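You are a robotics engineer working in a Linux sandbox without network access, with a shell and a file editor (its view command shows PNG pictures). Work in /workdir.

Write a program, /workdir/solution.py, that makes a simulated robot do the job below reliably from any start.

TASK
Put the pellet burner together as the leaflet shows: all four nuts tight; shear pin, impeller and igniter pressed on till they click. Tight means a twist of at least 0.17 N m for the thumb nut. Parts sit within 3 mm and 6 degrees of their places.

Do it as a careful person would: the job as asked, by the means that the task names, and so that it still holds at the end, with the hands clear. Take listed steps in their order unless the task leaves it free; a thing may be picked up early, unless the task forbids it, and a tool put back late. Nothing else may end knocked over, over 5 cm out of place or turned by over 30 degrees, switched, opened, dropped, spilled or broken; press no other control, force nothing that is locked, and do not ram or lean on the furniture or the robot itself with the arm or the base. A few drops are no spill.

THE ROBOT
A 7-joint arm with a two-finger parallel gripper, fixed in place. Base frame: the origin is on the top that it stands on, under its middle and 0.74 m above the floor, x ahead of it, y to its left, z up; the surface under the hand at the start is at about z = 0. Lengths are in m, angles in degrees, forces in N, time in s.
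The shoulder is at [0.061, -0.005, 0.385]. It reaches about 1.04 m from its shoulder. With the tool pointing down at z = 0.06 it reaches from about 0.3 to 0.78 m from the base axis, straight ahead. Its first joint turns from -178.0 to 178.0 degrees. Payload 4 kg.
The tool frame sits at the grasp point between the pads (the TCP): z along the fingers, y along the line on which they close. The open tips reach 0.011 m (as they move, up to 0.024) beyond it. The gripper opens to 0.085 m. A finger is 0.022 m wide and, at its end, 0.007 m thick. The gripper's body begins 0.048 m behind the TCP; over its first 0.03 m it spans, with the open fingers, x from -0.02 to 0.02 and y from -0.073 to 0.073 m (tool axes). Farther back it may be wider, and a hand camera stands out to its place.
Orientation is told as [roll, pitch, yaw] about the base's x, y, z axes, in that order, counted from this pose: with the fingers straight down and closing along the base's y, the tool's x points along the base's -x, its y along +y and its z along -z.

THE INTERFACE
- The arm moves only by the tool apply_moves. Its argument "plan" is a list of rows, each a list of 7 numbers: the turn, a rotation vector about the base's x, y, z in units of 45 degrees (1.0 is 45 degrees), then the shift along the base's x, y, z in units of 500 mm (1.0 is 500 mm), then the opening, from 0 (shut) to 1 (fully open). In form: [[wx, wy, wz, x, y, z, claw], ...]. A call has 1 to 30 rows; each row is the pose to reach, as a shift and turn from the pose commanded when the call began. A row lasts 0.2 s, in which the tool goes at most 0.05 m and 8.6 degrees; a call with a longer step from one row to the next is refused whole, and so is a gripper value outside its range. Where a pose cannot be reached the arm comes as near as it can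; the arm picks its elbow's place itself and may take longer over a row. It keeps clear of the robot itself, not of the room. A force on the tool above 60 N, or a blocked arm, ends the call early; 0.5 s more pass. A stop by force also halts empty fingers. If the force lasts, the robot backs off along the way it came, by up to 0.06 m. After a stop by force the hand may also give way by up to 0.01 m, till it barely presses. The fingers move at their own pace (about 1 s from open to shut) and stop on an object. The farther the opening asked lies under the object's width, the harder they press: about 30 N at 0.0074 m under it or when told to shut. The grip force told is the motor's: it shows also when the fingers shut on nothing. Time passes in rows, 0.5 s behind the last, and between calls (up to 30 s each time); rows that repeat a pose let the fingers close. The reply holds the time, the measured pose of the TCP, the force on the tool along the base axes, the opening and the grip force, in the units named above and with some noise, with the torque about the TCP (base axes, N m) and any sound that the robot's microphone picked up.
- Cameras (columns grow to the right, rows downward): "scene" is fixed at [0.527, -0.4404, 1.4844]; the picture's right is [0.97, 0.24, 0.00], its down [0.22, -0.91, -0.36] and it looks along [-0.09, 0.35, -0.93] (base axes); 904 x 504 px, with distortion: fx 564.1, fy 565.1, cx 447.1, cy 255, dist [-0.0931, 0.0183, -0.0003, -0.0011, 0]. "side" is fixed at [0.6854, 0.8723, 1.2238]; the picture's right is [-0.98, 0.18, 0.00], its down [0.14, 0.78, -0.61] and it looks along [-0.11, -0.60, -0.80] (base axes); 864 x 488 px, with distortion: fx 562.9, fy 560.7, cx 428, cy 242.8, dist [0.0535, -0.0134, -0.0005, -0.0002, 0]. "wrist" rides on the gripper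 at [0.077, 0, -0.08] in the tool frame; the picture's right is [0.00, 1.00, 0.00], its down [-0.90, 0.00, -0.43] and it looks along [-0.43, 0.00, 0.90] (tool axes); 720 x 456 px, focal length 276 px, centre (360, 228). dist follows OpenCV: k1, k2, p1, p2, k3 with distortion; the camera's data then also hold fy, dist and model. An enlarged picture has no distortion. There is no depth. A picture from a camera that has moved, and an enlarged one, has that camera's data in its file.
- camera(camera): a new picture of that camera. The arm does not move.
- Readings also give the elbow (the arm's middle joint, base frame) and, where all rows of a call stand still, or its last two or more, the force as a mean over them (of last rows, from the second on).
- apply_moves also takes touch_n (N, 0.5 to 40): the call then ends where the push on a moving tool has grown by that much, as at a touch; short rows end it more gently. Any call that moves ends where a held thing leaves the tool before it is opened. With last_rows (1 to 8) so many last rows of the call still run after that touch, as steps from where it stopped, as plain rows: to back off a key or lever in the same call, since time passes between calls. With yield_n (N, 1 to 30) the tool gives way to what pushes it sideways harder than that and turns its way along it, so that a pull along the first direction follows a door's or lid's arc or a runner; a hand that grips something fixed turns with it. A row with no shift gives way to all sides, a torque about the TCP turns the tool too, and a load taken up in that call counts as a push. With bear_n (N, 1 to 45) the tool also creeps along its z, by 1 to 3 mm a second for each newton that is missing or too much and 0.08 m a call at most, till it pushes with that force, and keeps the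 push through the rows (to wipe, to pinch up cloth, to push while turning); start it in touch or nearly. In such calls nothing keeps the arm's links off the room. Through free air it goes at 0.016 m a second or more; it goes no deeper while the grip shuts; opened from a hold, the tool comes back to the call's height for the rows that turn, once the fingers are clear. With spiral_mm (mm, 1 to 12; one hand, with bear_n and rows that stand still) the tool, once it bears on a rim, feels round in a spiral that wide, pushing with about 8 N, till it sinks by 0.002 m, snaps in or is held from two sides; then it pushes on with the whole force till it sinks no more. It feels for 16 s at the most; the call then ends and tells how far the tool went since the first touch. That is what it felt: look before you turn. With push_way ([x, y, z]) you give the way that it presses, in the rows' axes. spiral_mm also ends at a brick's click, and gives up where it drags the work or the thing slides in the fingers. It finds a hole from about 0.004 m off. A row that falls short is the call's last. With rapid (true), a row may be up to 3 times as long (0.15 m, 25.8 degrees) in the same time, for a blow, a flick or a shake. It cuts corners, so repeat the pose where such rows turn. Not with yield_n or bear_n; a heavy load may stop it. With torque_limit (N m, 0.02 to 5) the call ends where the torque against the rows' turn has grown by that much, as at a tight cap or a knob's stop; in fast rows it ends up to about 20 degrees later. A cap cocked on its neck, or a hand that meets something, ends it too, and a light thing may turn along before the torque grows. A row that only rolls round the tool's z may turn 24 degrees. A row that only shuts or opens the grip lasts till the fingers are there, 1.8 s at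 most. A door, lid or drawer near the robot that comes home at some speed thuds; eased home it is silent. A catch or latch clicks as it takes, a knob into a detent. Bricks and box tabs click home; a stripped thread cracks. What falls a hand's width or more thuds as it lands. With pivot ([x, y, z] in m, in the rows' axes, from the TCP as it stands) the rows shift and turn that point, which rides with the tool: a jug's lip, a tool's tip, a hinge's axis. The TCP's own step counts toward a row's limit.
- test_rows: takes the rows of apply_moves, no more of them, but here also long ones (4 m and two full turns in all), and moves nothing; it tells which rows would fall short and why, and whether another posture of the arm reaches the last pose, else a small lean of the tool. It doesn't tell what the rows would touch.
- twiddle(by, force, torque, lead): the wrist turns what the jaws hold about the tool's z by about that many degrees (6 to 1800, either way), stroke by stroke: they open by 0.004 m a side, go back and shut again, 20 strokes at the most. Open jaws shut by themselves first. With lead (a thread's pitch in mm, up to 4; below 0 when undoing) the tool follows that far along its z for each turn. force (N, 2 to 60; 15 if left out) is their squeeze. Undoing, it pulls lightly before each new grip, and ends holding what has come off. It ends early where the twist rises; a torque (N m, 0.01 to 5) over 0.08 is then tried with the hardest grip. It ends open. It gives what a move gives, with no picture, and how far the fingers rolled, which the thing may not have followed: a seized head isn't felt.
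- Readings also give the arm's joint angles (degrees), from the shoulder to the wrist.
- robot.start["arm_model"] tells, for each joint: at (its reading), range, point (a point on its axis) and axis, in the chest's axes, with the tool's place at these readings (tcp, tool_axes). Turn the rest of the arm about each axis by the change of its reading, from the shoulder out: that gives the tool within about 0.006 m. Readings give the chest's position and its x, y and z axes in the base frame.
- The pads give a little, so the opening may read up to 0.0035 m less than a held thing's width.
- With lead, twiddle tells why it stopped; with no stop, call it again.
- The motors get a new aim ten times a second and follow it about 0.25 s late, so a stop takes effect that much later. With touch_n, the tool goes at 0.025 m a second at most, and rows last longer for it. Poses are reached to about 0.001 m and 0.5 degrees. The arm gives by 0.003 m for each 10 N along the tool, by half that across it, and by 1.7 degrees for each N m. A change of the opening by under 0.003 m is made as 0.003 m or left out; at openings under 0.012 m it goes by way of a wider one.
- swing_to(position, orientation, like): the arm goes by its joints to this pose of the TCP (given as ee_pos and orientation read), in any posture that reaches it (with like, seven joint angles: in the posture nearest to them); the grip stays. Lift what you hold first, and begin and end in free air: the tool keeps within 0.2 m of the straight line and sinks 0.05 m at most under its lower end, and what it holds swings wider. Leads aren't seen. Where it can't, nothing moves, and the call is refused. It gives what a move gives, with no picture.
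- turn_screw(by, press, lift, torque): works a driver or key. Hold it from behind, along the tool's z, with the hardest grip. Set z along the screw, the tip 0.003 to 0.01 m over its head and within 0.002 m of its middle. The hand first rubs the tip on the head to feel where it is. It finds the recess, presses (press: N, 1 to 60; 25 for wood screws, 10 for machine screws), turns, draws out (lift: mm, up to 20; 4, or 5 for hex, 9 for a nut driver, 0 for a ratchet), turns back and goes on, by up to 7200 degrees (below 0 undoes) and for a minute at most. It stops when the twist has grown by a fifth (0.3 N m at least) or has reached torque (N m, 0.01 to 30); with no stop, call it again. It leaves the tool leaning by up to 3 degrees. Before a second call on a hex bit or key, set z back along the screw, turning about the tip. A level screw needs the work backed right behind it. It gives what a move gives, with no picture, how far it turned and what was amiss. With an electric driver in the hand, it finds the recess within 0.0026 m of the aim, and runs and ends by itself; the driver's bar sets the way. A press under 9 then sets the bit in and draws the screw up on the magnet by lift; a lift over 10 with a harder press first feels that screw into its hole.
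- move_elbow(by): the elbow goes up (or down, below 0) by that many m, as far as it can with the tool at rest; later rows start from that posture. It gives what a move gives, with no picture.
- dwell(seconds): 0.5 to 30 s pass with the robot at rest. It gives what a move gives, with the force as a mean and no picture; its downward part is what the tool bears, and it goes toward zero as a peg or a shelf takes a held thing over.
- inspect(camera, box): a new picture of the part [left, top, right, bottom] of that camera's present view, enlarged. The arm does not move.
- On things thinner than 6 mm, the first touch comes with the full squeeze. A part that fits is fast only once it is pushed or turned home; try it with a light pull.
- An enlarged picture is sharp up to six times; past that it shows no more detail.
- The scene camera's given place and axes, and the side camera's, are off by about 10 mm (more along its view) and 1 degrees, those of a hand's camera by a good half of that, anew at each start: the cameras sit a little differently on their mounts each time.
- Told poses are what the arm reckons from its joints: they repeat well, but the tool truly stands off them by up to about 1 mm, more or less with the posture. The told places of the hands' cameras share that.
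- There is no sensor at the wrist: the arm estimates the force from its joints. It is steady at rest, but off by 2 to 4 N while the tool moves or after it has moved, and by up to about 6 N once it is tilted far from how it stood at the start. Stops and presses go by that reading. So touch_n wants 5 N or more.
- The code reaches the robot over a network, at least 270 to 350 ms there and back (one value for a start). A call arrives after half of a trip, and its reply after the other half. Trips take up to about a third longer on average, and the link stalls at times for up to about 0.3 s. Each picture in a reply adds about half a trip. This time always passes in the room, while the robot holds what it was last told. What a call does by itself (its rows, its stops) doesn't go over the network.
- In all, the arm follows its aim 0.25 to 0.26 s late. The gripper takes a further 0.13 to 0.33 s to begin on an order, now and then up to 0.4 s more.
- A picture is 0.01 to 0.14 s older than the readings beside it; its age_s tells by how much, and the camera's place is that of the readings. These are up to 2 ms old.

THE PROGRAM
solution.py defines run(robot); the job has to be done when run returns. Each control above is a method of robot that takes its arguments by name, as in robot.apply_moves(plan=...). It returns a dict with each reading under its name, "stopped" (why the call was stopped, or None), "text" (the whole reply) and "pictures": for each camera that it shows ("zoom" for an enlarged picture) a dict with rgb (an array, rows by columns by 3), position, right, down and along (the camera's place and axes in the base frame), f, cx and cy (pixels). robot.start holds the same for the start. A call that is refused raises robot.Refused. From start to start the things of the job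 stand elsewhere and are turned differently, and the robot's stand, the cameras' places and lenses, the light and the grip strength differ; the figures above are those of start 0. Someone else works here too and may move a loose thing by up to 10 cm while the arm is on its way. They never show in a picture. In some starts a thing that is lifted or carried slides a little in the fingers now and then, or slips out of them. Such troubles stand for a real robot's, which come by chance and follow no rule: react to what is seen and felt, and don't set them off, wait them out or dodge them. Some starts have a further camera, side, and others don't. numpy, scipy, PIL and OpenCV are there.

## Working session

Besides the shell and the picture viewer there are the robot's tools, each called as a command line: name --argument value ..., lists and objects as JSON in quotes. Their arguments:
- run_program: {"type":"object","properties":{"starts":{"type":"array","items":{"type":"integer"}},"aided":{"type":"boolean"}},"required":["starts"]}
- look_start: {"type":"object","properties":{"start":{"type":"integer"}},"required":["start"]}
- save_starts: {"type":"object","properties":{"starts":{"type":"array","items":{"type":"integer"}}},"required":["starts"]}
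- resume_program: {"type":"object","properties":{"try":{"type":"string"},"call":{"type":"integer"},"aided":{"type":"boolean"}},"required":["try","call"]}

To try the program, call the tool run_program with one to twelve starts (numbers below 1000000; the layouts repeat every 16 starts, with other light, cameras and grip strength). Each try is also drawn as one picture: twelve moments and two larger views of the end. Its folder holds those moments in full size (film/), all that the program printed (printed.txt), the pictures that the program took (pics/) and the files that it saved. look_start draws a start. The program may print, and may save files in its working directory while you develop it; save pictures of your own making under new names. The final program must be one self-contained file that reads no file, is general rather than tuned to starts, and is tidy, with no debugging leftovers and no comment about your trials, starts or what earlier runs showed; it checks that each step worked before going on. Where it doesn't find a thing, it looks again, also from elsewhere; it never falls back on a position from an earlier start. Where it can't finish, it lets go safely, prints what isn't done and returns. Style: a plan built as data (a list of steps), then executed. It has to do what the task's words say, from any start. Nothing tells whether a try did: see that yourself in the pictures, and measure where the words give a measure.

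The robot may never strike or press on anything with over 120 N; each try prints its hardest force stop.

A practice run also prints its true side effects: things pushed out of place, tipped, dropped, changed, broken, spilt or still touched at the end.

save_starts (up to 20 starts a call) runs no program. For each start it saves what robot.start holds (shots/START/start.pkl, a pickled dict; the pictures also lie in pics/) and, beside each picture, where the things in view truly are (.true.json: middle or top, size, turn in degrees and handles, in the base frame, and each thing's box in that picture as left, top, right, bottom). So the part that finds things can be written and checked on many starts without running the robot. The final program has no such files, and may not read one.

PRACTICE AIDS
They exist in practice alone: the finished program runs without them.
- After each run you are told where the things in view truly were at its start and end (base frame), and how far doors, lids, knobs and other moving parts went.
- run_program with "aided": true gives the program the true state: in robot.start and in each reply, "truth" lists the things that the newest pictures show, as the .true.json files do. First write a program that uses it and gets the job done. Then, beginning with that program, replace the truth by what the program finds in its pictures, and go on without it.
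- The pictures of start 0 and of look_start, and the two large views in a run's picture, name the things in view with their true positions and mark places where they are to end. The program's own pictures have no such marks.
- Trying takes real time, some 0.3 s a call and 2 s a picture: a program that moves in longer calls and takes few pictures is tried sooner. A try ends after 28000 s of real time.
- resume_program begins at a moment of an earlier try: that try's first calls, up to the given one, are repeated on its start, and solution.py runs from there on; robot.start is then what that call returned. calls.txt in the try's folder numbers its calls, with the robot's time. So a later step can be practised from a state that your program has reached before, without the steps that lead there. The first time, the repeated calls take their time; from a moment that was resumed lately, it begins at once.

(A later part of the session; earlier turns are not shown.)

```bash
cd /workdir; ls -la . src dev runs; wc -l src/*; cat src/a_head.py src/b_shapes.py
```

```text
.:
total 40
drwxr-xr-x  8 agent agent 4096 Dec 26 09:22 .
drwxr-xr-x 22 root  root  4096 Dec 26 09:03 ..
drwxr-xr-x  2 agent agent 4096 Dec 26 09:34 dev
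drwxr-xr-x  2 agent agent 4096 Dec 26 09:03 pics
drwxr-xr-x  6 agent agent 4096 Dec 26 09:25 runs
drwxr-xr-x 18 agent agent 4096 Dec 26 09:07 shots
-rw-r--r--  1 agent agent 7854 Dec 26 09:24 solution.py
drwxr-xr-x  2 agent agent 4096 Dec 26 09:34 src
drwxr-xr-x  3 agent agent 4096 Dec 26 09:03 start0

dev:
total 88
drwxr-xr-x 2 agent agent 4096 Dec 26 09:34 .
drwxr-xr-x 8 agent agent 4096 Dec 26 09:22 ..
-rw-r--r-- 1 agent agent 1907 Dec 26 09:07 base.py
-rw-r--r-- 1 agent agent  820 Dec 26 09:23 ch1.pkl
-rw-r--r-- 1 agent agent 1312 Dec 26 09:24 ch1.py
-rw-r--r-- 1 agent agent 2896 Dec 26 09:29 ch2.pkl
-rw-r--r-- 1 agent agent 1147 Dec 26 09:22 ch2.py
-rw-r--r-- 1 agent agent 2896 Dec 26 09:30 ch3.pkl
-rw-r--r-- 1 agent agent  474 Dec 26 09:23 ch3.py
-rw-r--r-- 1 agent agent  971 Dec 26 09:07 geo.py
-rw-r--r-- 1 agent agent 1739 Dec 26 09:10 kin.py
-rw-r--r-- 1 agent agent  701 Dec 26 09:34 lib.py
-rw-r--r-- 1 agent agent  691 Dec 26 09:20 mont.py
-rw-r--r-- 1 agent agent 6501 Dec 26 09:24 parts.pkl
-rw-r--r-- 1 agent agent 4042 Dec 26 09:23 parts1.py
-rw-r--r-- 1 agent agent  392 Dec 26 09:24 parts2.py
-rw-r--r-- 1 agent agent 3677 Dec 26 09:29 parts3.py
-rw-r--r-- 1 agent agent  891 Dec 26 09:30 parts4.py
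-rw-r--r-- 1 agent agent 1042 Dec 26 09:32 parts5.py
-rw-r--r-- 1 agent agent 4663 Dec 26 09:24 shapefit.py

runs:
total 24
drwxr-xr-x 6 agent agent 4096 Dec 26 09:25 .
drwxr-xr-x 8 agent agent 4096 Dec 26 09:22 ..
drwxr-xr-x 4 agent agent 4096 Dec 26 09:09 002_start0
drwxr-xr-x 4 agent agent 4096 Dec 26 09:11 003_start1
drwxr-xr-x 4 agent agent 4096 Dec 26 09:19 004_start1
drwxr-xr-x 4 agent agent 4096 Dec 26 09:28 005_start1

src:
total 48
drwxr-xr-x 2 agent agent  4096 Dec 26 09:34 .
drwxr-xr-x 8 agent agent  4096 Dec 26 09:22 ..
-rw-r--r-- 1 agent agent  1814 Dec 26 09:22 a_head.py
-rw-r--r-- 1 agent agent  4064 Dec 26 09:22 b_shapes.py
-rw-r--r-- 1 agent agent  7172 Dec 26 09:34 c_parts.py
-rw-r--r-- 1 agent agent 12337 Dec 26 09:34 d_vision.py
-rw-r--r-- 1 agent agent  6895 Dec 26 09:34 e_arm.py
   73 src/a_head.py
   92 src/b_shapes.py
  150 src/c_parts.py
  236 src/d_vision.py
  141 src/e_arm.py
  692 total
"""Assembles the pellet burner as its leaflet shows.

Every part is found by fitting an edge model to wrist-camera pictures, picked up, measured again in the
fingers, lined up with its seat and set down by touch.  Lengths are in m (models in mm), angles in degrees.
"""
import itertools
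from dataclasses import dataclass, field

import cv2
import numpy as np
from scipy.spatial.transform import Rotation

MM = 0.001
UP = np.array([0.0, 0.0, 1.0])


# ---------------------------------------------------------------- poses

def unit(v):
    v = np.asarray(v, float)
    return v / np.maximum(np.linalg.norm(v, axis=-1, keepdims=True), 1e-12)


def turn(vector):
    """Rotation matrix of a rotation vector in degrees."""
    return cv2.Rodrigues(np.radians(np.asarray(vector, float)))[0]


def turn_of(matrix):
    """Rotation vector in degrees of a rotation matrix (or of a pose)."""
    return Rotation.from_matrix(matrix[:3, :3]).as_rotvec(degrees=True)


def pose(place=(0, 0, 0), rotation=None, yaw=0.0):
    T = np.eye(4)
    T[:3, :3] = turn([0, 0, yaw]) if rotation is None else rotation
    T[:3, 3] = place
    return T


def inverse(T):
    return pose(-T[:3, :3].T @ T[:3, 3], T[:3, :3].T)


def apply(T, points):
    return np.asarray(points, float) @ T[:3, :3].T + T[:3, 3]


def shifted(T, by):
    return pose(T[:3, 3] + by, T[:3, :3])


def yaw_of(T):
    return np.degrees(np.arctan2(T[1, 0], T[0, 0]))


def tilt_of(T):
    return np.degrees(np.arccos(np.clip(T[2, 2], -1, 1)))


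def wrap(angle, period=360.0):
    return (angle + period / 2) % period - period / 2


def heading(angle):
    return np.array([np.cos(np.radians(angle)), np.sin(np.radians(angle)), 0.0])


def apart(A, B):
    """Distance between the origins of two poses."""
    return float(np.linalg.norm(A[:3, 3] - B[:3, 3]))


# ---------------------------------------------------------------- edge models

@dataclass
class Piece:
    """A convex solid (or, without planes, a line drawn on one).  An edge row holds both ends, the normals of
    both faces, and whether it shows only as an outline."""
    edges: np.ndarray
    planes: np.ndarray = None
    corners: np.ndarray = None
    colour: str = None

    def moved(self, T):
        R, t, e = T[:3, :3], T[:3, 3], self.edges
        edges = np.hstack([apply(T, e[:, 0:3]), apply(T, e[:, 3:6]), e[:, 6:9] @ R.T, e[:, 9:12] @ R.T, e[:, 12:]])
        if self.planes is None:
            return Piece(edges)
        normals = self.planes[:, :3] @ R.T
        return Piece(edges, np.c_[normals, self.planes[:, 3] + normals @ t], apply(T, self.corners), self.colour)


def circle(r, x=0.0, y=0.0, n=24):
    a = np.arange(n) * 2 * np.pi / n
    return np.c_[x + r * np.cos(a), y + r * np.sin(a)]


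def rect(x0, x1, y0, y1):
    return np.array([[x0, y0], [x1, y0], [x1, y1], [x0, y1]], float)


def square(half, x=0.0):
    return rect(x - half, x + half, -half, half)


def loft(foot, z0, top, z1, colour=None, show='fst'):
    """The solid between two outlines; show names the edges to use: foot, sides, top."""
    n = len(foot)
    low, high = np.c_[foot, np.full(n, z0)] * MM, np.c_[top, np.full(n, z1)] * MM
    side = unit(np.cross(np.roll(low, -1, 0) - low, high - low))
    up, flag = np.tile(UP, (n, 1)), np.zeros((n, 1))
    rows = {'f': np.hstack([low, np.roll(low, -1, 0), side, -up, flag]),
            't': np.hstack([high, np.roll(high, -1, 0), side, up, flag]),
            's': np.hstack([low, high, side, np.roll(side, 1, 0), flag + (n > 4)])}
    planes = np.vstack([np.c_[side, (side * low).sum(1)], [0, 0, 1, z1 * MM], [0, 0, -1, -z0 * MM]])
    return Piece(np.vstack([rows[k] for k in show] or [np.zeros((0, 13))]), planes, np.vstack([low, high]), colour)


def box(x0, x1, y0, y1, z0, z1, colour=None, show='fst'):
    return loft(rect(x0, x1, y0, y1), z0, rect(x0, x1, y0, y1), z1, colour, show)


def cylinder(r, z0, z1, x=0.0, y=0.0, colour=None, show='fst', n=24, top=None):
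    return loft(circle(r, x, y, n), z0, circle(top or r, x, y, n), z1, colour, show)


def line(outline, z, facing=1.0):
    """A closed outline on a level face, such as the rim of a hole."""
    p = np.c_[outline, np.full(len(outline), z)] * MM
    up = np.tile(UP * facing, (len(p), 1))
    return Piece(np.hstack([p, np.roll(p, -1, 0), up, up, np.zeros((len(p), 1))]))


class Model:
    def __init__(self, pieces):
        self.pieces = pieces
        self.edges = np.vstack([p.edges for p in pieces])
        self.solids = [p for p in pieces if p.planes is not None]
        self.corners = np.vstack([p.corners for p in self.solids])
        self.low, self.high = self.corners.min(0), self.corners.max(0)
        self.middle = (self.low + self.high) / 2
        self.radius = np.linalg.norm(self.corners - self.middle, axis=1).max()
        self.planes = np.vstack([p.planes for p in self.solids])
        self.first = np.cumsum([0] + [len(p.planes) for p in self.solids[:-1]])

    def entry(self, eye, points, grow=0.0):
        """For each ray from eye and each solid: the share of the way to its point at which it enters, or inf."""
        normals = self.planes[:, :3]
        rate = (points - eye) @ normals.T
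        rate[np.abs(rate) < 1e-12] = 1e-12
        share = (self.planes[:, 3] + grow - normals @ eye) / rate
        enter = np.maximum.reduceat(np.where(rate < 0, share, -np.inf), self.first, axis=1)
        leave = np.minimum.reduceat(np.where(rate > 0, share, np.inf), self.first, axis=1)
        return np.where((enter < leave) & (leave > 0), enter, np.inf)

    def hides(self, eye, points, grow=-0.25 * MM):
        return self.entry(eye, points, grow).min(1) < 1

    def distance(self, points):
        """Roughly how far points lie outside the model; below 0 inside."""
        over = points @ self.planes[:, :3].T - self.planes[:, 3]
        return np.maximum.reduceat(over, self.first, axis=1).min(1)
```

```bash
cd /workdir; cat src/c_parts.py
```

```text
# ---------------------------------------------------------------- the burner's parts (mm, origin under the middle)

DECK = 60.0      # height of the chassis' top, which is the origin of the chassis
AXIS = -17.5     # the auger's line on the chassis
FAN_AT, POT_AT, IGNITER_AT = (-20.0, 60.8), (112.3, AXIS), (158.7, 27.7)
FAN_STUDS = [(FAN_AT[0] + d, FAN_AT[1] + d) for d in (-24.6, 24.6)]
POT_STUDS = [(POT_AT[0], AXIS + d) for d in (62.4, -62.4)]
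LYING = pose(rotation=turn([0, 90, 0]))


def stud(r, height, x, y, foot=0.0):
    neck = height - 0.6 * r
    return [cylinder(r, foot, neck, x, y, show='s', n=12), cylinder(r, neck, height, x, y, show='t', n=12, top=0.65 * r)]


def corner_holes(z):
    return [line(circle(3.5, x, y, 12), z) for x in (-24.6, 24.6) for y in (-24.6, 24.6)]


def chassis_model():
    pieces = [box(-180.3, 180.3, -97.9, 97.9, -DECK, 0, show='t'), line(circle(20.3, *FAN_AT, 20), 0),
              line(circle(32.7, *POT_AT, 20), 0), line(circle(5.8, *IGNITER_AT, 20), 0),
              box(-52.1, 76.2, AXIS - 16.6, AXIS + 16.6, 0, 4.7, show='t'),
              box(-72.2, -55.3, AXIS - 17.1, AXIS + 17.1, 0, 7, show='t')]
    for side, fan, pot in zip((-1, 1), FAN_STUDS, POT_STUDS):
        def span(a, b):
            return sorted((AXIS + side * a, AXIS + side * b))
        pieces += stud(4, 16.1, -145.6, AXIS + side * 36.1) + stud(2.5, 46, *fan) + stud(2.5, 17.2, *pot)
        pieces += [box(-52.1, 76.2, *span(16.6, 20.6), 0, 17.4, show='s'),
                   loft(rect(-52.1, 76.2, *span(16.6, 20.6)), 17.4, rect(-52.1, 76.2, *span(16.6, 18.7)), 21.2,
                        show='t'),
                   box(-54.9, -51.4, *span(21, 26.5), 0, 8, show=''), box(75.4, 78.9, *span(21, 26.5), 0, 8, show='')]
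    return Model(pieces)


def fan_model():
    return Model([box(-30, 30, -30, 30, 0, 25, 'dark'), line(circle(26.9, n=32), 25),
                  cylinder(9.8, 24, 25.2, colour='blue', show='t')] + corner_holes(25))


def guard_model():
    rings = [line(circle(r), 6.8) for r in (21.4, 18.8, 14.4, 11.7)]
    return Model([box(-30, 30, -30, 30, 0, 6.8, 'blue', 'fs'), line(square(30), 8)] + rings + corner_holes(8))


def pot_model():
    return Model([cylinder(27.9, 0, 5, show='f', n=32, top=31.1), cylinder(31.1, 5, 59.3, 0, 0, 'dark', 'st', 32),
                  line(circle(28, n=32), 59.3), box(-12, 12, -74.2, 74.2, 42.7, 45.7, 'dark', 't')]
                 + [line(circle(3.6, 0, y, 12), 45.7) for y in (-62.3, 62.3)])


def nut_model():
    return Model([cylinder(6.6, 0, 11.8, colour='yellow', show='fs'), cylinder(12.6, 11.8, 23, colour='yellow', n=12),
                  line(circle(2.8, n=12), 23)])


def bearing_model():
    return Model([box(-5.9, 5.9, -15, 15, 0, 12, 'white'), box(-5.9, 5.9, -15, -6.9, 12, 27.6, 'white', 'st'),
                  box(-5.9, 5.9, 6.9, 15, 12, 27.6, 'white', 'st')])


def motor_model():
    return Model([box(-21.7, 21.7, -46, 46, 0, 4, 'grey', 't'), box(-21.4, 21.4, -24.7, 24.7, 4, 37.8, 'grey', 'st'),
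                  box(-19.5, 19.5, -8, 22, 37.8, 58, 'grey', 'st'), box(-12.9, 12.9, -23.7, -8, 40, 54.7, 'orange', 't'),
                  cylinder(8, 58, 62.3, 0, 6, 'yellow'), *stud(2.5, 74, 0, 6, 62.3),
                  box(21.4, 56, -8.6, 8.6, 4, 11.3, 'grey', 'st'), box(21.4, 56, -8.6, -6.7, 11.3, 23.2, show='st'),
                  box(21.4, 56, 6.7, 8.6, 11.3, 23.2, show='st'), line(circle(3.5, 43, 0, 12), 11.3),
                  line(circle(5, 0, -36.1, 12), 4), line(circle(5, 0, 36.1, 12), 4)])


def auger_model():
    """Its origin is the middle of the pin hole; it lies along x."""
    pieces = [box(-11.8, 15.4, -6, 6, -5.9, 5.9, 'grey'), cylinder(5.9, 15.4, 174.6, 0, 0, 'grey', 'st').moved(LYING),
              line(circle(3.4, n=12), 5.9), line(circle(3.4, n=12), -5.9, -1)]
    turns = np.linspace(0, 5, 101)
    out = np.c_[0 * turns, np.cos(2 * np.pi * turns), np.sin(2 * np.pi * turns)]
    for start in (51.9, 54.0):
        rim = (13.9 * out + np.outer(start + 24 * turns, [1, 0, 0])) * MM
        pieces.append(Piece(np.hstack([rim[:-1], rim[1:], out[:-1], out[1:], np.zeros((100, 1))])))
    return Model(pieces)


def impeller_model():
    blade = box(7, 26.2, -7.05, 7.05, -0.9, 0.9, 'white').moved(pose([0, 0, 4.8 * MM], turn([29.7, 0, 0])))
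    return Model([cylinder(8, 0, 21.2, colour='white', show='st')] + [blade.moved(pose(yaw=60 * k)) for k in range(6)])


def pin_model():
    return Model([cylinder(2.6, 0, 18, show='fs', n=12), cylinder(8.85, 18, 30.5, colour='red')])


def igniter_model():
    return Model([cylinder(4.5, 0, 48, show='fs', n=12), cylinder(8.6, 48, 72.5, colour='white', show='fs'),
                  cylinder(8.6, 72.5, 76.4, colour='white', top=5.1)])


def cover_model():
    return Model([box(-62.1, 62.1, -24.4, 24.4, 36.4, 39.3, 'red', 't'), box(-62.1, 62.1, -24.4, -21.5, 0, 39.2, 'red', 'fs'),
                  box(-62.1, 62.1, 21.5, 24.4, 0, 39.2, 'red', 'fs'), box(-50.1, -18.3, -15.9, 15.9, 39.3, 46.8, show='st'),
                  line(square(13.2, -34.2), 46.8)])


def spreader_model():
    return Model([cylinder(26.2, 0, 8.5, show='fs'), cylinder(31.2, 8.5, 11.6), cylinder(27.4, 31.8, 42.1, colour='grey', n=32),
                  cylinder(27, 42.1, 46, colour='grey', show='', top=8), cylinder(20, 11.6, 31.8, show='')])


def funnel_model():
    return Model([loft(square(10.8), 0, square(12.2), 9, show='f'), loft(square(14.2), 9, square(26), 32, show=''),
                  box(-26.1, 26.1, -26.1, 26.1, 32, 46.1, 'grey', 'ft'), line(square(24), 46.1)])


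def stand_model():
    """The wooden block with the igniter and the shear pin in it."""
    pieces = [box(-39.9, 39.9, -20.1, 20.1, 0, 56, 'wood')]
    for model, at in ((igniter_model(), IN_STAND['igniter']), (pin_model(), IN_STAND['pin'])):
        pieces += [piece.moved(at) for piece in model.pieces[1:]]
    return Model(pieces)


def at_mm(x, y, z):
    return pose(np.array([x, y, z]) * MM)


IN_STAND = {'igniter': at_mm(-20, 0, 8), 'pin': at_mm(20, 0, 38)}
CHASSIS = chassis_model()


def hand_boxes(opening):
    """Boxes (x0, x1, y0, y1, z0, z1; mm in the tool frame) round the hand and wrist at this opening (m)."""
    half, tip = opening / MM / 2, tip_reach(opening) / MM
    knuckle = 57 + 0.39 * half
    finger = [(-11, 11, half, half + 7.5, tip - 20, tip), (-11, 11, half, half + 13, tip - 38, tip - 20),
              (-14, 14, half + 3, half + 24, tip - 48, tip - 38), (-20, 20, half + 2, half + 31, tip - 62, tip - 48),
              (-20, 20, 0, knuckle, -95, min(tip - 62, -48))]
    mirrored = [(x0, x1, -y1, -y0, z0, z1) for x0, x1, y0, y1, z0, z1 in finger]
    body = [(-40, 40, -42, 42, -142, -68), (-47, 47, -47, 47, -355, -142), (30, 108, -24, 24, -122, -68),
            (-64, -30, -28, 28, -135, -68), (30, 88, -52, 52, -180, -135)]
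    return np.array(finger + mirrored + body)


def tip_reach(opening):
    """How far the finger tips stand beyond the tool point at this opening."""
    return (np.sqrt(57.15 ** 2 - (opening / MM / 2 - 4.9) ** 2) - 32.4) * MM


def finger_model(opening):
    return Model([box(*b, show='') for b in hand_boxes(opening)[[0, 1, 2, 3, 5, 6, 7, 8]]])
```

```bash
cd /workdir; cat src/d_vision.py
```

```text
# ---------------------------------------------------------------- pictures and fitting

WRIST_CAMERA = pose([0.077, 0, -0.07935], np.array([[0, -0.90275, -0.43016], [1, 0, 0], [0, -0.43016, 0.90275]]))
WRIST_F, WRIST_SIZE = 276.1, np.array([720.0, 456.0])


class View:
    """A wrist picture with the true place of its camera."""

    def __init__(self, picture, mount, opening):
        axes = np.stack([picture['right'], picture['down'], picture['along']], 1)
        self.told = pose(picture['position'], Rotation.from_matrix(axes).as_matrix())
        self.tool = self.told @ inverse(WRIST_CAMERA)
        self.f, self.centre = picture['f'], np.array([picture['cx'], picture['cy']])
        self.rgb = np.asarray(picture['rgb'])
        self.size = np.array(self.rgb.shape[1::-1])
        self.fingers = (finger_model(opening), self.tool)
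        self.log = cv2.GaussianBlur(np.log(self.rgb.astype(np.float32) + 20), (0, 0), 0.7)
        self.slopes = [cv2.Sobel(self.log, cv2.CV_32F, k, 1 - k, scale=0.125) for k in (1, 0)]
        self.grain = float(np.median(np.linalg.norm(self.slopes[0][::3, ::3], axis=2))) + 0.002
        self.fields = {}
        self.set_mount(mount)

    def set_mount(self, mount):
        self.camera = self.told @ mount
        self.eye = self.camera[:3, 3]

    def local(self, points):
        return (points - self.eye) @ self.camera[:3, :3]

    def project(self, points):
        q = self.local(points)
        return q[..., :2] / np.maximum(q[..., 2:], 1e-3) * self.f + self.centre

    def pixel(self, point):
        """The size of a pixel at this point."""
        return max(self.local(point)[2], 0.02) / self.f

    def inside(self, uv, margin=2):
        return np.all((uv > margin) & (uv < self.size - margin), axis=-1)

    def on_level(self, uv, z):
        rays = np.c_[(uv - self.centre) / self.f, np.ones(len(uv))] @ self.camera[:3, :3].T
        return self.eye + rays * ((z - self.eye[2]) / np.minimum(rays[:, 2:], -1e-3))

    def sees(self, points, others=()):
        """Which points lie in the picture and behind neither the fingers nor the other (model, pose) pairs."""
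        seen = self.inside(self.project(points))
        for (model, T), grow in [(self.fingers, 1 * MM)] + [(other, -0.25 * MM) for other in others]:
            back = inverse(T)
            eye, local = apply(back, self.eye), apply(back, points)
            ways = unit(local - eye)
            near = seen & (np.linalg.norm(np.cross(ways, model.middle - eye), axis=1) < model.radius + 2 * MM)
            if near.any():
                seen[near] = ~model.hides(eye, local[near], grow)
        return seen

    def field(self, blur):
        """Edge direction at each pixel as a doubled-angle vector whose length tells how clear the edge is."""
        blur = round(max(blur, 0.6), 1)
        if blur not in self.fields:
            gx, gy = self.slopes
            xx, yy, xy = (gx * gx).sum(2), (gy * gy).sum(2), (gx * gy).sum(2)
            power = xx + yy
            clear = 1 / (power + (3 * self.grain) ** 2)
            spread = cv2.GaussianBlur(np.dstack([(xx - yy) * clear, 2 * xy * clear, power * clear]), (0, 0), blur)
            self.fields[blur] = spread[..., :2] / (0.6 * spread[..., 2:] + 0.4)
        return self.fields[blur]


def sample(image, u, v):
    return cv2.remap(image, np.float32(u - 0.5), np.float32(v - 0.5), cv2.INTER_LINEAR)


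def outline(model, T, view, gap, others=None):
    """Points (in the model's frame) every gap along the edges that the view shows, and the edges' normals in the
    picture.  With others None, only the model itself may hide them."""
    eye, e = apply(inverse(T), view.eye), model.edges
    first, second = (((eye - e[:, :3]) * e[:, k:k + 3]).sum(1) > 0 for k in (6, 9))
    e = e[np.where(e[:, 12] > 0, first != second, first | second)]
    along = e[:, 3:6] - e[:, :3]
    length = np.linalg.norm(np.cross(along, unit(eye - e[:, :3])), axis=1) + 1e-9
    ends = np.cumsum(length)
    marks = np.arange(gap / 2, ends[-1], gap)
    index = np.searchsorted(ends, marks)
    points = e[index, 3:6] - along[index] * ((ends[index] - marks) / length[index])[:, None]
    keep = ~model.hides(eye, points)
    if others is not None:
        keep &= view.sees(apply(T, points), others)
    points, along = points[keep], unit(along[index][keep])
    way = unit(view.project(apply(T, points + 1e-4 * along)) - view.project(apply(T, points)))
    return points, np.c_[-way[:, 1], way[:, 0]]


def doubled(normals):
    return np.c_[normals[:, 0] ** 2 - normals[:, 1] ** 2, 2 * normals[:, 0] * normals[:, 1]]


def scan(model, T, shifts, view, blur, gap, others=None):
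    """How well the model's edges match the picture at pose T moved by each of the shifts (1 is perfect)."""
    points, normals = outline(model, T, view, gap, others)
    if len(points) < 5:
        return np.zeros(len(shifts))
    q = np.float32(view.local(apply(T, points)))
    directions = view.field(blur / view.pixel(apply(T, model.middle)))
    wanted, scores = np.float32(doubled(normals)).ravel(), []
    for part in np.array_split(np.float32(shifts @ view.camera[:3, :3]), len(shifts) // 20000 + 1):
        scale = view.f / np.maximum(q[:, 2] + part[:, 2:], 1e-3)
        u, v = ((q[:, k] + part[:, k:k + 1]) * scale + view.centre[k] for k in (0, 1))
        scores.append(sample(directions, u, v).reshape(len(part), -1) @ wanted / len(points))
    return np.concatenate(scores)


def grid(*spans, step):
    """All points within plus or minus the spans."""
    axes = [np.arange(-int(span / step), int(span / step) + 1) * step for span in spans]
    return np.stack(np.meshgrid(*axes, indexing='ij'), -1).reshape(-1, len(spans))


def find_edges(view, uv, normals, reach):
    """Offset along each normal to the likeliest edge within reach pixels, and how clear that edge is."""
    steps = np.arange(-np.ceil(reach) - 1, np.ceil(reach) + 1.1, 0.5)
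    across = np.c_[normals[:, 1], -normals[:, 0]]
    spots = uv[:, None] + normals[:, None] * steps[:, None]
    profile = sum(sample(view.log, *np.moveaxis(spots + k * across[:, None], 2, 0)) for k in (-1.5, 0, 1.5)) / 3
    slope = np.linalg.norm(profile[:, 2:] - profile[:, :-2], axis=2)
    before, here, after, steps = slope[:, :-2], slope[:, 1:-1], slope[:, 2:], steps[2:-2]
    merit = np.where((here >= before) & (here > after), np.sqrt(here) * np.exp(-1.4 * (steps / reach) ** 2), 0)
    best = (np.arange(len(uv)), merit.argmax(1))
    bend = np.minimum(before[best] - 2 * here[best] + after[best], -1e-9)
    clear = np.clip((here[best] - 1.5 * view.grain) / (8 * view.grain), 0, 1) * (merit[best] > 0)
    return steps[best[1]] + np.clip(0.25 * (before[best] - after[best]) / bend, -0.5, 0.5), clear


def edge_misses(model, T, view, reach, others):
    """Edge points, the normals of their planes of sight, how far beside them the picture's edges lie, weights."""
    pixel = view.pixel(apply(T, model.middle))
    gap = max(3 * pixel, model.radius / 60)
    points, normals = outline(model, T, view, gap, others)
    if len(points) == 0:
        return np.zeros((0, 3)), np.zeros((0, 3)), np.zeros(0), np.zeros(0)
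    points = apply(T, points)
    uv, depth = view.project(points), view.local(points)[:, 2]
    offset, clear = find_edges(view, uv, normals, max(reach / pixel, 1.8))
    lateral = np.c_[normals, -((uv - view.centre) / view.f * normals).sum(1)] @ view.camera[:3, :3].T
    noise = 0.15 * MM + 0.2 * depth / view.f
    return points, lateral, offset * depth / view.f, clear * gap / (5 * MM) / noise ** 2


def robust_solve(J, miss, weight, scale, stiffness, strain):
    """Least squares that disregards misses well beyond scale, with a spring on each unknown."""
    step = np.zeros(J.shape[1])
    for soft in (4, 2, 1, 1, 1):
        w = weight / (1 + ((miss - J @ step) / (soft * scale)) ** 2) ** 2
        step = np.linalg.solve(J.T @ (J * w[:, None]) + np.diag(stiffness), J.T @ (w * miss) - stiffness * strain)
    return step


def spread(x, y, z, roll, pitch, yaw):
    """How far a fit may stray from its first guess: mm along and degrees about three axes."""
    return np.r_[np.array([x, y, z]) * MM, np.radians([roll, pitch, yaw])]


def refine(model, T, views, stray, reaches, others=(), axes=np.eye(3), guess=None, pivot=None):
    """Moves pose T until the model's edges lie on those of the views; stray tells how far from guess, in axes."""
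    guess = T if guess is None else guess
    pivot = model.middle if pivot is None else pivot
    for reach in reaches:
        found = [edge_misses(model, T, view, reach * MM, others) for view in views]
        points, lateral, miss, weight = (np.concatenate(column) for column in zip(*found))
        centre = apply(T, pivot)
        J = np.hstack([lateral @ axes, np.cross(points - centre, lateral) @ axes])
        strain = np.r_[(centre - apply(guess, pivot)) @ axes, np.radians(turn_of(T @ inverse(guess))) @ axes]
        scale = max(0.4 * reach * MM, 0.7 * min(view.pixel(centre) for view in views))
        step = robust_solve(J, miss, weight, scale, 1 / stray ** 2, strain)
        T = pose(centre + axes @ step[:3], turn(np.degrees(axes @ step[3:]))) @ shifted(T, -centre)
    return T


def match(model, T, views, others=()):
    """The share of the model's visible edges that the views bear out, and the share of them that is visible."""
    hits, seen, whole = 0.0, 0, 0
    for view in views:
        pixel = view.pixel(apply(T, model.middle))
        gap = max(2 * pixel, model.radius / 60)
        points, normals = outline(model, T, view, gap)
        shown = view.sees(apply(T, points), others)
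        whole += len(points)
        if shown.any():
            uv, normals = view.project(apply(T, points[shown])), normals[shown]
            slack = max(0.35 * MM / pixel, 0.9)
            offset, clear = find_edges(view, uv, normals, 2.5 * slack)
            uv = uv + normals * offset[:, None]
            facing = (unit(sample(view.field(0.8), uv[:, :1], uv[:, 1:])[:, 0]) * doubled(normals)).sum(1)
            hits += (np.minimum(2 * clear, 1) * (facing > 0.75) * np.exp(-0.5 * (offset / slack) ** 2)).sum()
            seen += shown.sum()
    return hits / max(seen, 1), seen / max(whole, 1)


def calibrate(views, chassis, mount):
    """The chassis' pose and the camera's offset from its told place, from views of the level chassis."""
    stiffness = 1 / np.r_[np.array([50, 50, 50, 10, 10, 15]) * MM, np.radians([1, 1, 1]), 1e9] ** 2
    stiffness[2], stiffness[9] = 1 / np.radians(5) ** 2, 1e12
    for reach in (10, 8, 6, 4, 3, 2, 1.5, 1, 1):
        rows = []
        for view in views:
            view.set_mount(mount)
            points, lateral, miss, weight = edge_misses(CHASSIS, chassis, view, reach * MM, ())
            R = view.camera[:3, :3]
            rows.append((np.c_[lateral[:, :2], np.cross(points - chassis[:3, 3], lateral)[:, 2], -lateral @ R,
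                               -np.cross(points - view.eye, lateral) @ R, lateral[:, 2]], miss, weight))
        J, miss, weight = (np.concatenate(column) for column in zip(*rows))
        strain = np.r_[0, 0, 0, mount[:3, 3], np.radians(turn_of(mount)), 0]
        step = robust_solve(J, miss, weight / 20, max(0.4 * reach, 0.8) * MM, stiffness, strain)
        chassis = pose(chassis[:3, 3] + [step[0], step[1], 0], yaw=yaw_of(chassis) + np.degrees(step[2]))
        mount = mount @ pose(step[3:6], turn(np.degrees(step[6:9])))
    for view in views:
        view.set_mount(mount)
    return chassis, mount


def find_chassis(view):
    """The likeliest pose of the chassis in a view from high above, and how well it matches."""
    below = view.on_level(view.centre[None], DECK * MM)[0]
    shifts = grid(0.6, 0.6, 0, step=0.01)
    shifts = shifts[view.inside(view.project(below + shifts), 20)]
    trials = []
    for yaw in range(0, 360, 4):
        scores = scan(CHASSIS, pose(below, yaw=yaw), shifts, view, 5 * MM, 22 * MM)
        trials.append((scores.max(), pose(below + shifts[scores.argmax()], yaw=yaw)))
    trials.sort(key=lambda trial: -trial[0])
    fits = [refine(CHASSIS, T, [view], spread(20, 20, 15, 0.7, 0.7, 5), (14, 10, 7, 5, 3, 3)) for _, T in trials[:12]]
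    score, T = max(((match(CHASSIS, T, [view])[0], T) for T in fits), key=lambda fit: fit[0])
    return pose([*T[:2, 3], DECK * MM], yaw=yaw_of(T)), score
```

```bash
cd /workdir; cat src/e_arm.py; cat dev/lib.py dev/mont.py
```

```text
# ---------------------------------------------------------------- the arm

FINGERS_DOWN = np.diag([-1.0, 1.0, -1.0])
FULL_OPENING = 0.085
WRIST_LENGTH, UPPER_ARM, FOREARM = 0.3095, 0.4208, 0.3144


class Trouble(Exception):
    """Something did not go as meant; the step is taken up anew."""


class Kinematics:
    """The arm with its elbow up."""

    def __init__(self, start):
        model, chest = start['arm_model'], np.array(start['chest position'])
        self.at = np.array(model['at'])
        self.low, self.high = np.array(model['range']).T
        self.points, self.axes = np.array(model['point']) + chest, unit(model['axis'])
        self.tool = pose(np.array(model['tcp']) + chest, Rotation.from_matrix(np.array(model['tool_axes']).T).as_matrix())
        self.shoulder = np.r_[self.points[0, :2], self.points[1, 2]]

    def forward(self, joints):
        """The tool's pose, and a point on each joint's axis with its direction."""
        R, t, points, axes = np.eye(3), np.zeros(3), np.zeros((7, 3)), np.zeros((7, 3))
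        for j in range(7):
            points[j], axes[j] = R @ self.points[j] + t, R @ self.axes[j]
            R = R @ turn(self.axes[j] * (joints[j] - self.at[j]))
            t = points[j] - R @ self.points[j]
        return pose(t, R) @ self.tool, points, axes

    def bearing(self, point):
        return np.degrees(np.arctan2(point[1] - self.shoulder[1], point[0] - self.shoulder[0]))

    def stretch(self, T):
        """Distance from the shoulder to the wrist."""
        return np.linalg.norm(T[:3, 3] - WRIST_LENGTH * T[:3, 2] - self.shoulder)

    def solve(self, T, spare=4.0):
        """Joint angles for this tool pose with spare degrees left in the wrist, or None."""
        wrist, d = T[:3, 3] - WRIST_LENGTH * T[:3, 2], self.stretch(T)
        if not 0.2445 < d < 0.722:
            return None
        a, b = UPPER_ARM, FOREARM
        lean = np.arccos((wrist[2] - self.shoulder[2]) / d) - np.arccos((a * a + d * d - b * b) / (2 * a * d))
        elbow = np.pi - np.arccos((a * a + b * b - d * d) / (2 * a * b))
        joints = np.array([self.bearing(wrist), np.degrees(lean), 0, np.degrees(elbow), 0, 0, 0])
        M = self.forward(joints)[0][:3, :3].T @ T[:3, :3]
        joints[4:] = -np.degrees([np.arctan2(-M[1, 2], -M[0, 2]), -np.arccos(np.clip(M[2, 2], -1, 1)),
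                                  np.arctan2(-M[2, 1], M[2, 0])])
        fits = np.all(joints[4:] > self.low[4:] + spare) and np.all(joints[4:] < self.high[4:] - spare)
        return joints if fits and joints[5] > 6 and abs(joints[4]) < 100 and abs(joints[0]) < 150 else None


def hand_pose(place, camera_side, lean=0.0):
    """The tool at place, fingers down, its camera on the side of that heading, the fingers leaning towards it."""
    return pose(place, turn([0, 0, camera_side + 180]) @ turn([0, lean, 0]) @ FINGERS_DOWN)


def between(A, B, share):
    return pose(A[:3, 3] + share * (B[:3, 3] - A[:3, 3]), turn(share * turn_of(B @ inverse(A))) @ A[:3, :3])


def strides(path, step, angle):
    """Poses along a path, evenly spaced so that no stride is longer than step or angle."""
    costs = [max(apart(A, B) / step, np.linalg.norm(turn_of(B @ inverse(A))) / angle, 1e-6) for A, B in zip(path, path[1:])]
    ends = np.cumsum(costs)
    marks = np.linspace(0, ends[-1], int(np.ceil(ends[-1])) + 1)[1:]
    legs = np.minimum(np.searchsorted(ends, marks), len(costs) - 1)
    return [between(path[k], path[k + 1], 1 - (ends[k] - mark) / costs[k]) for k, mark in zip(legs, marks)]


class Arm:
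    """Moves and readings, in the frame of the wrist camera's told poses."""

    def __init__(self, robot):
        self.robot, self.kinematics = robot, Kinematics(robot.start)
        self.mount, self.offset, self.opening = np.eye(4), np.zeros(3), robot.start['grip_width']
        self.heard = ''
        self.note(robot.start)

    def note(self, reply):
        rotation = Rotation.from_euler('xyz', reply['orientation'], degrees=True).as_matrix() @ FINGERS_DOWN
        self.tool = pose(np.array(reply['ee_pos']) + self.offset, rotation)
        self.reply, self.stopped = reply, reply['stopped']
        self.width, self.force = reply['grip_width'], np.array(reply['force'])
        self.heard += reply['text'].lower()
        return reply

    def call(self, control, **arguments):
        try:
            return self.note(getattr(self.robot, control)(**arguments))
        except self.robot.Refused as refusal:
            raise Trouble(f'{control} was refused: {refusal}')

    def send(self, poses, **options):
        """One call through these poses, each taken as a change from where the tool is now."""
        share = float(np.clip(self.opening / FULL_OPENING, 0, 1))
        turns = [turn_of(T @ inverse(self.tool)) for T in poses]
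        rows = [[*map(float, w / 45), *map(float, (T[:3, 3] - self.tool[:3, 3]) / 0.5), share] for w, T in zip(turns, poses)]
        self.call('apply_moves', plan=rows, **options)

    def follow(self, path, step=0.045, angle=8.0, rest=0, **options):
        """Goes along the poses of a path; False if the move was stopped."""
        poses = strides([self.tool, *path], step, angle)
        poses += poses[-1:] * rest
        while poses:
            turned = [np.linalg.norm(turn_of(T @ inverse(self.tool))) > 160 for T in poses[:30]]
            count = turned.index(True) if any(turned) else len(turned)
            self.send(poses[:count], **options)
            if self.stopped:
                return False
            poses = strides([self.tool, *poses[count:]], step * 1.05, angle * 1.05) if poses[count:] else []
        return True

    def grip(self, opening):
        self.opening = opening
        self.send([self.tool])

    def look(self, points=None, margin=0.0, most=6.0):
        """A wrist picture, enlarged round the given points if there are any."""
        zoom = 1.0
        if points is not None:
            q = apply(inverse(self.tool @ WRIST_CAMERA @ self.mount), points)
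            depth = np.maximum(q[:, 2:], 0.02)
            uv, room = q[:, :2] / depth * WRIST_F + WRIST_SIZE / 2, margin / depth * WRIST_F
            low, high = np.clip((uv - room).min(0), 0, WRIST_SIZE), np.clip((uv + room).max(0), 0, WRIST_SIZE)
            zoom = min(most, (WRIST_SIZE / np.maximum(high - low, 1)).min())
        if zoom < 1.15:
            picture = self.robot.camera(camera='wrist')['pictures']['wrist']
        else:
            half = WRIST_SIZE / zoom / 2
            middle = np.clip((low + high) / 2, half, WRIST_SIZE - half)
            frame = [float(v) for v in (*(middle - half), *(middle + half))]
            picture = self.robot.inspect(camera='wrist', box=frame)['pictures']['zoom']
        view = View(picture, self.mount, self.width)
        self.offset = self.offset + 0.3 * (view.tool[:3, 3] - self.tool[:3, 3])
        self.tool = view.tool
        return view


import pickle,sys,glob,time,json,os
for f in sorted(glob.glob('/workdir/src/[a-y]_*.py')): exec(compile(open(f).read(),f,'exec'))
from mont import mont
np.set_printoptions(precision=3,suppress=True,linewidth=170)
def draw(view,items,gamma=0.75,others=()):
    im=(255*(view.rgb/255.)**gamma).astype(np.uint8)
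    for k,(model,T) in enumerate(items):
        pts,_=outline(model,T,view,3*view.pixel(apply(T,model.middle)),others)
        for u in view.project(apply(T,pts)): im[int(u[1]),int(u[0])]=[(0,255,0),(255,0,255),(255,255,0)][k%3]
    return im
def show(T): return f"({T[0,3]*1e3:.2f} {T[1,3]*1e3:.2f} {T[2,3]*1e3:.2f} | {np.round(turn_of(pose(yaw=-yaw_of(T))@T)[:2],2)} yaw {yaw_of(T):.2f})"
import cv2,numpy as np
def mont(ims,cols,path,scale=1,gamma=1.0,labels=None):
    ims=[np.ascontiguousarray(i) for i in ims]
    H=max(i.shape[0] for i in ims);W=max(i.shape[1] for i in ims)
    rows=(len(ims)+cols-1)//cols
    o=np.zeros((rows*H,cols*W,3),np.uint8)
    for k,i in enumerate(ims):
        if gamma!=1: i=(255*(i/255.)**gamma).astype(np.uint8)
        else: i=i.copy()
        if labels: cv2.putText(i,str(labels[k]),(5,20),0,0.6,(0,255,0),1)
        o[(k//cols)*H:(k//cols)*H+i.shape[0],(k%cols)*W:(k%cols)*W+i.shape[1]]=i
    if scale!=1: o=cv2.resize(o,None,fx=scale,fy=scale,interpolation=cv2.INTER_AREA if scale<1 else cv2.INTER_CUBIC)
    cv2.imwrite(path,o[:,:,::-1])
```

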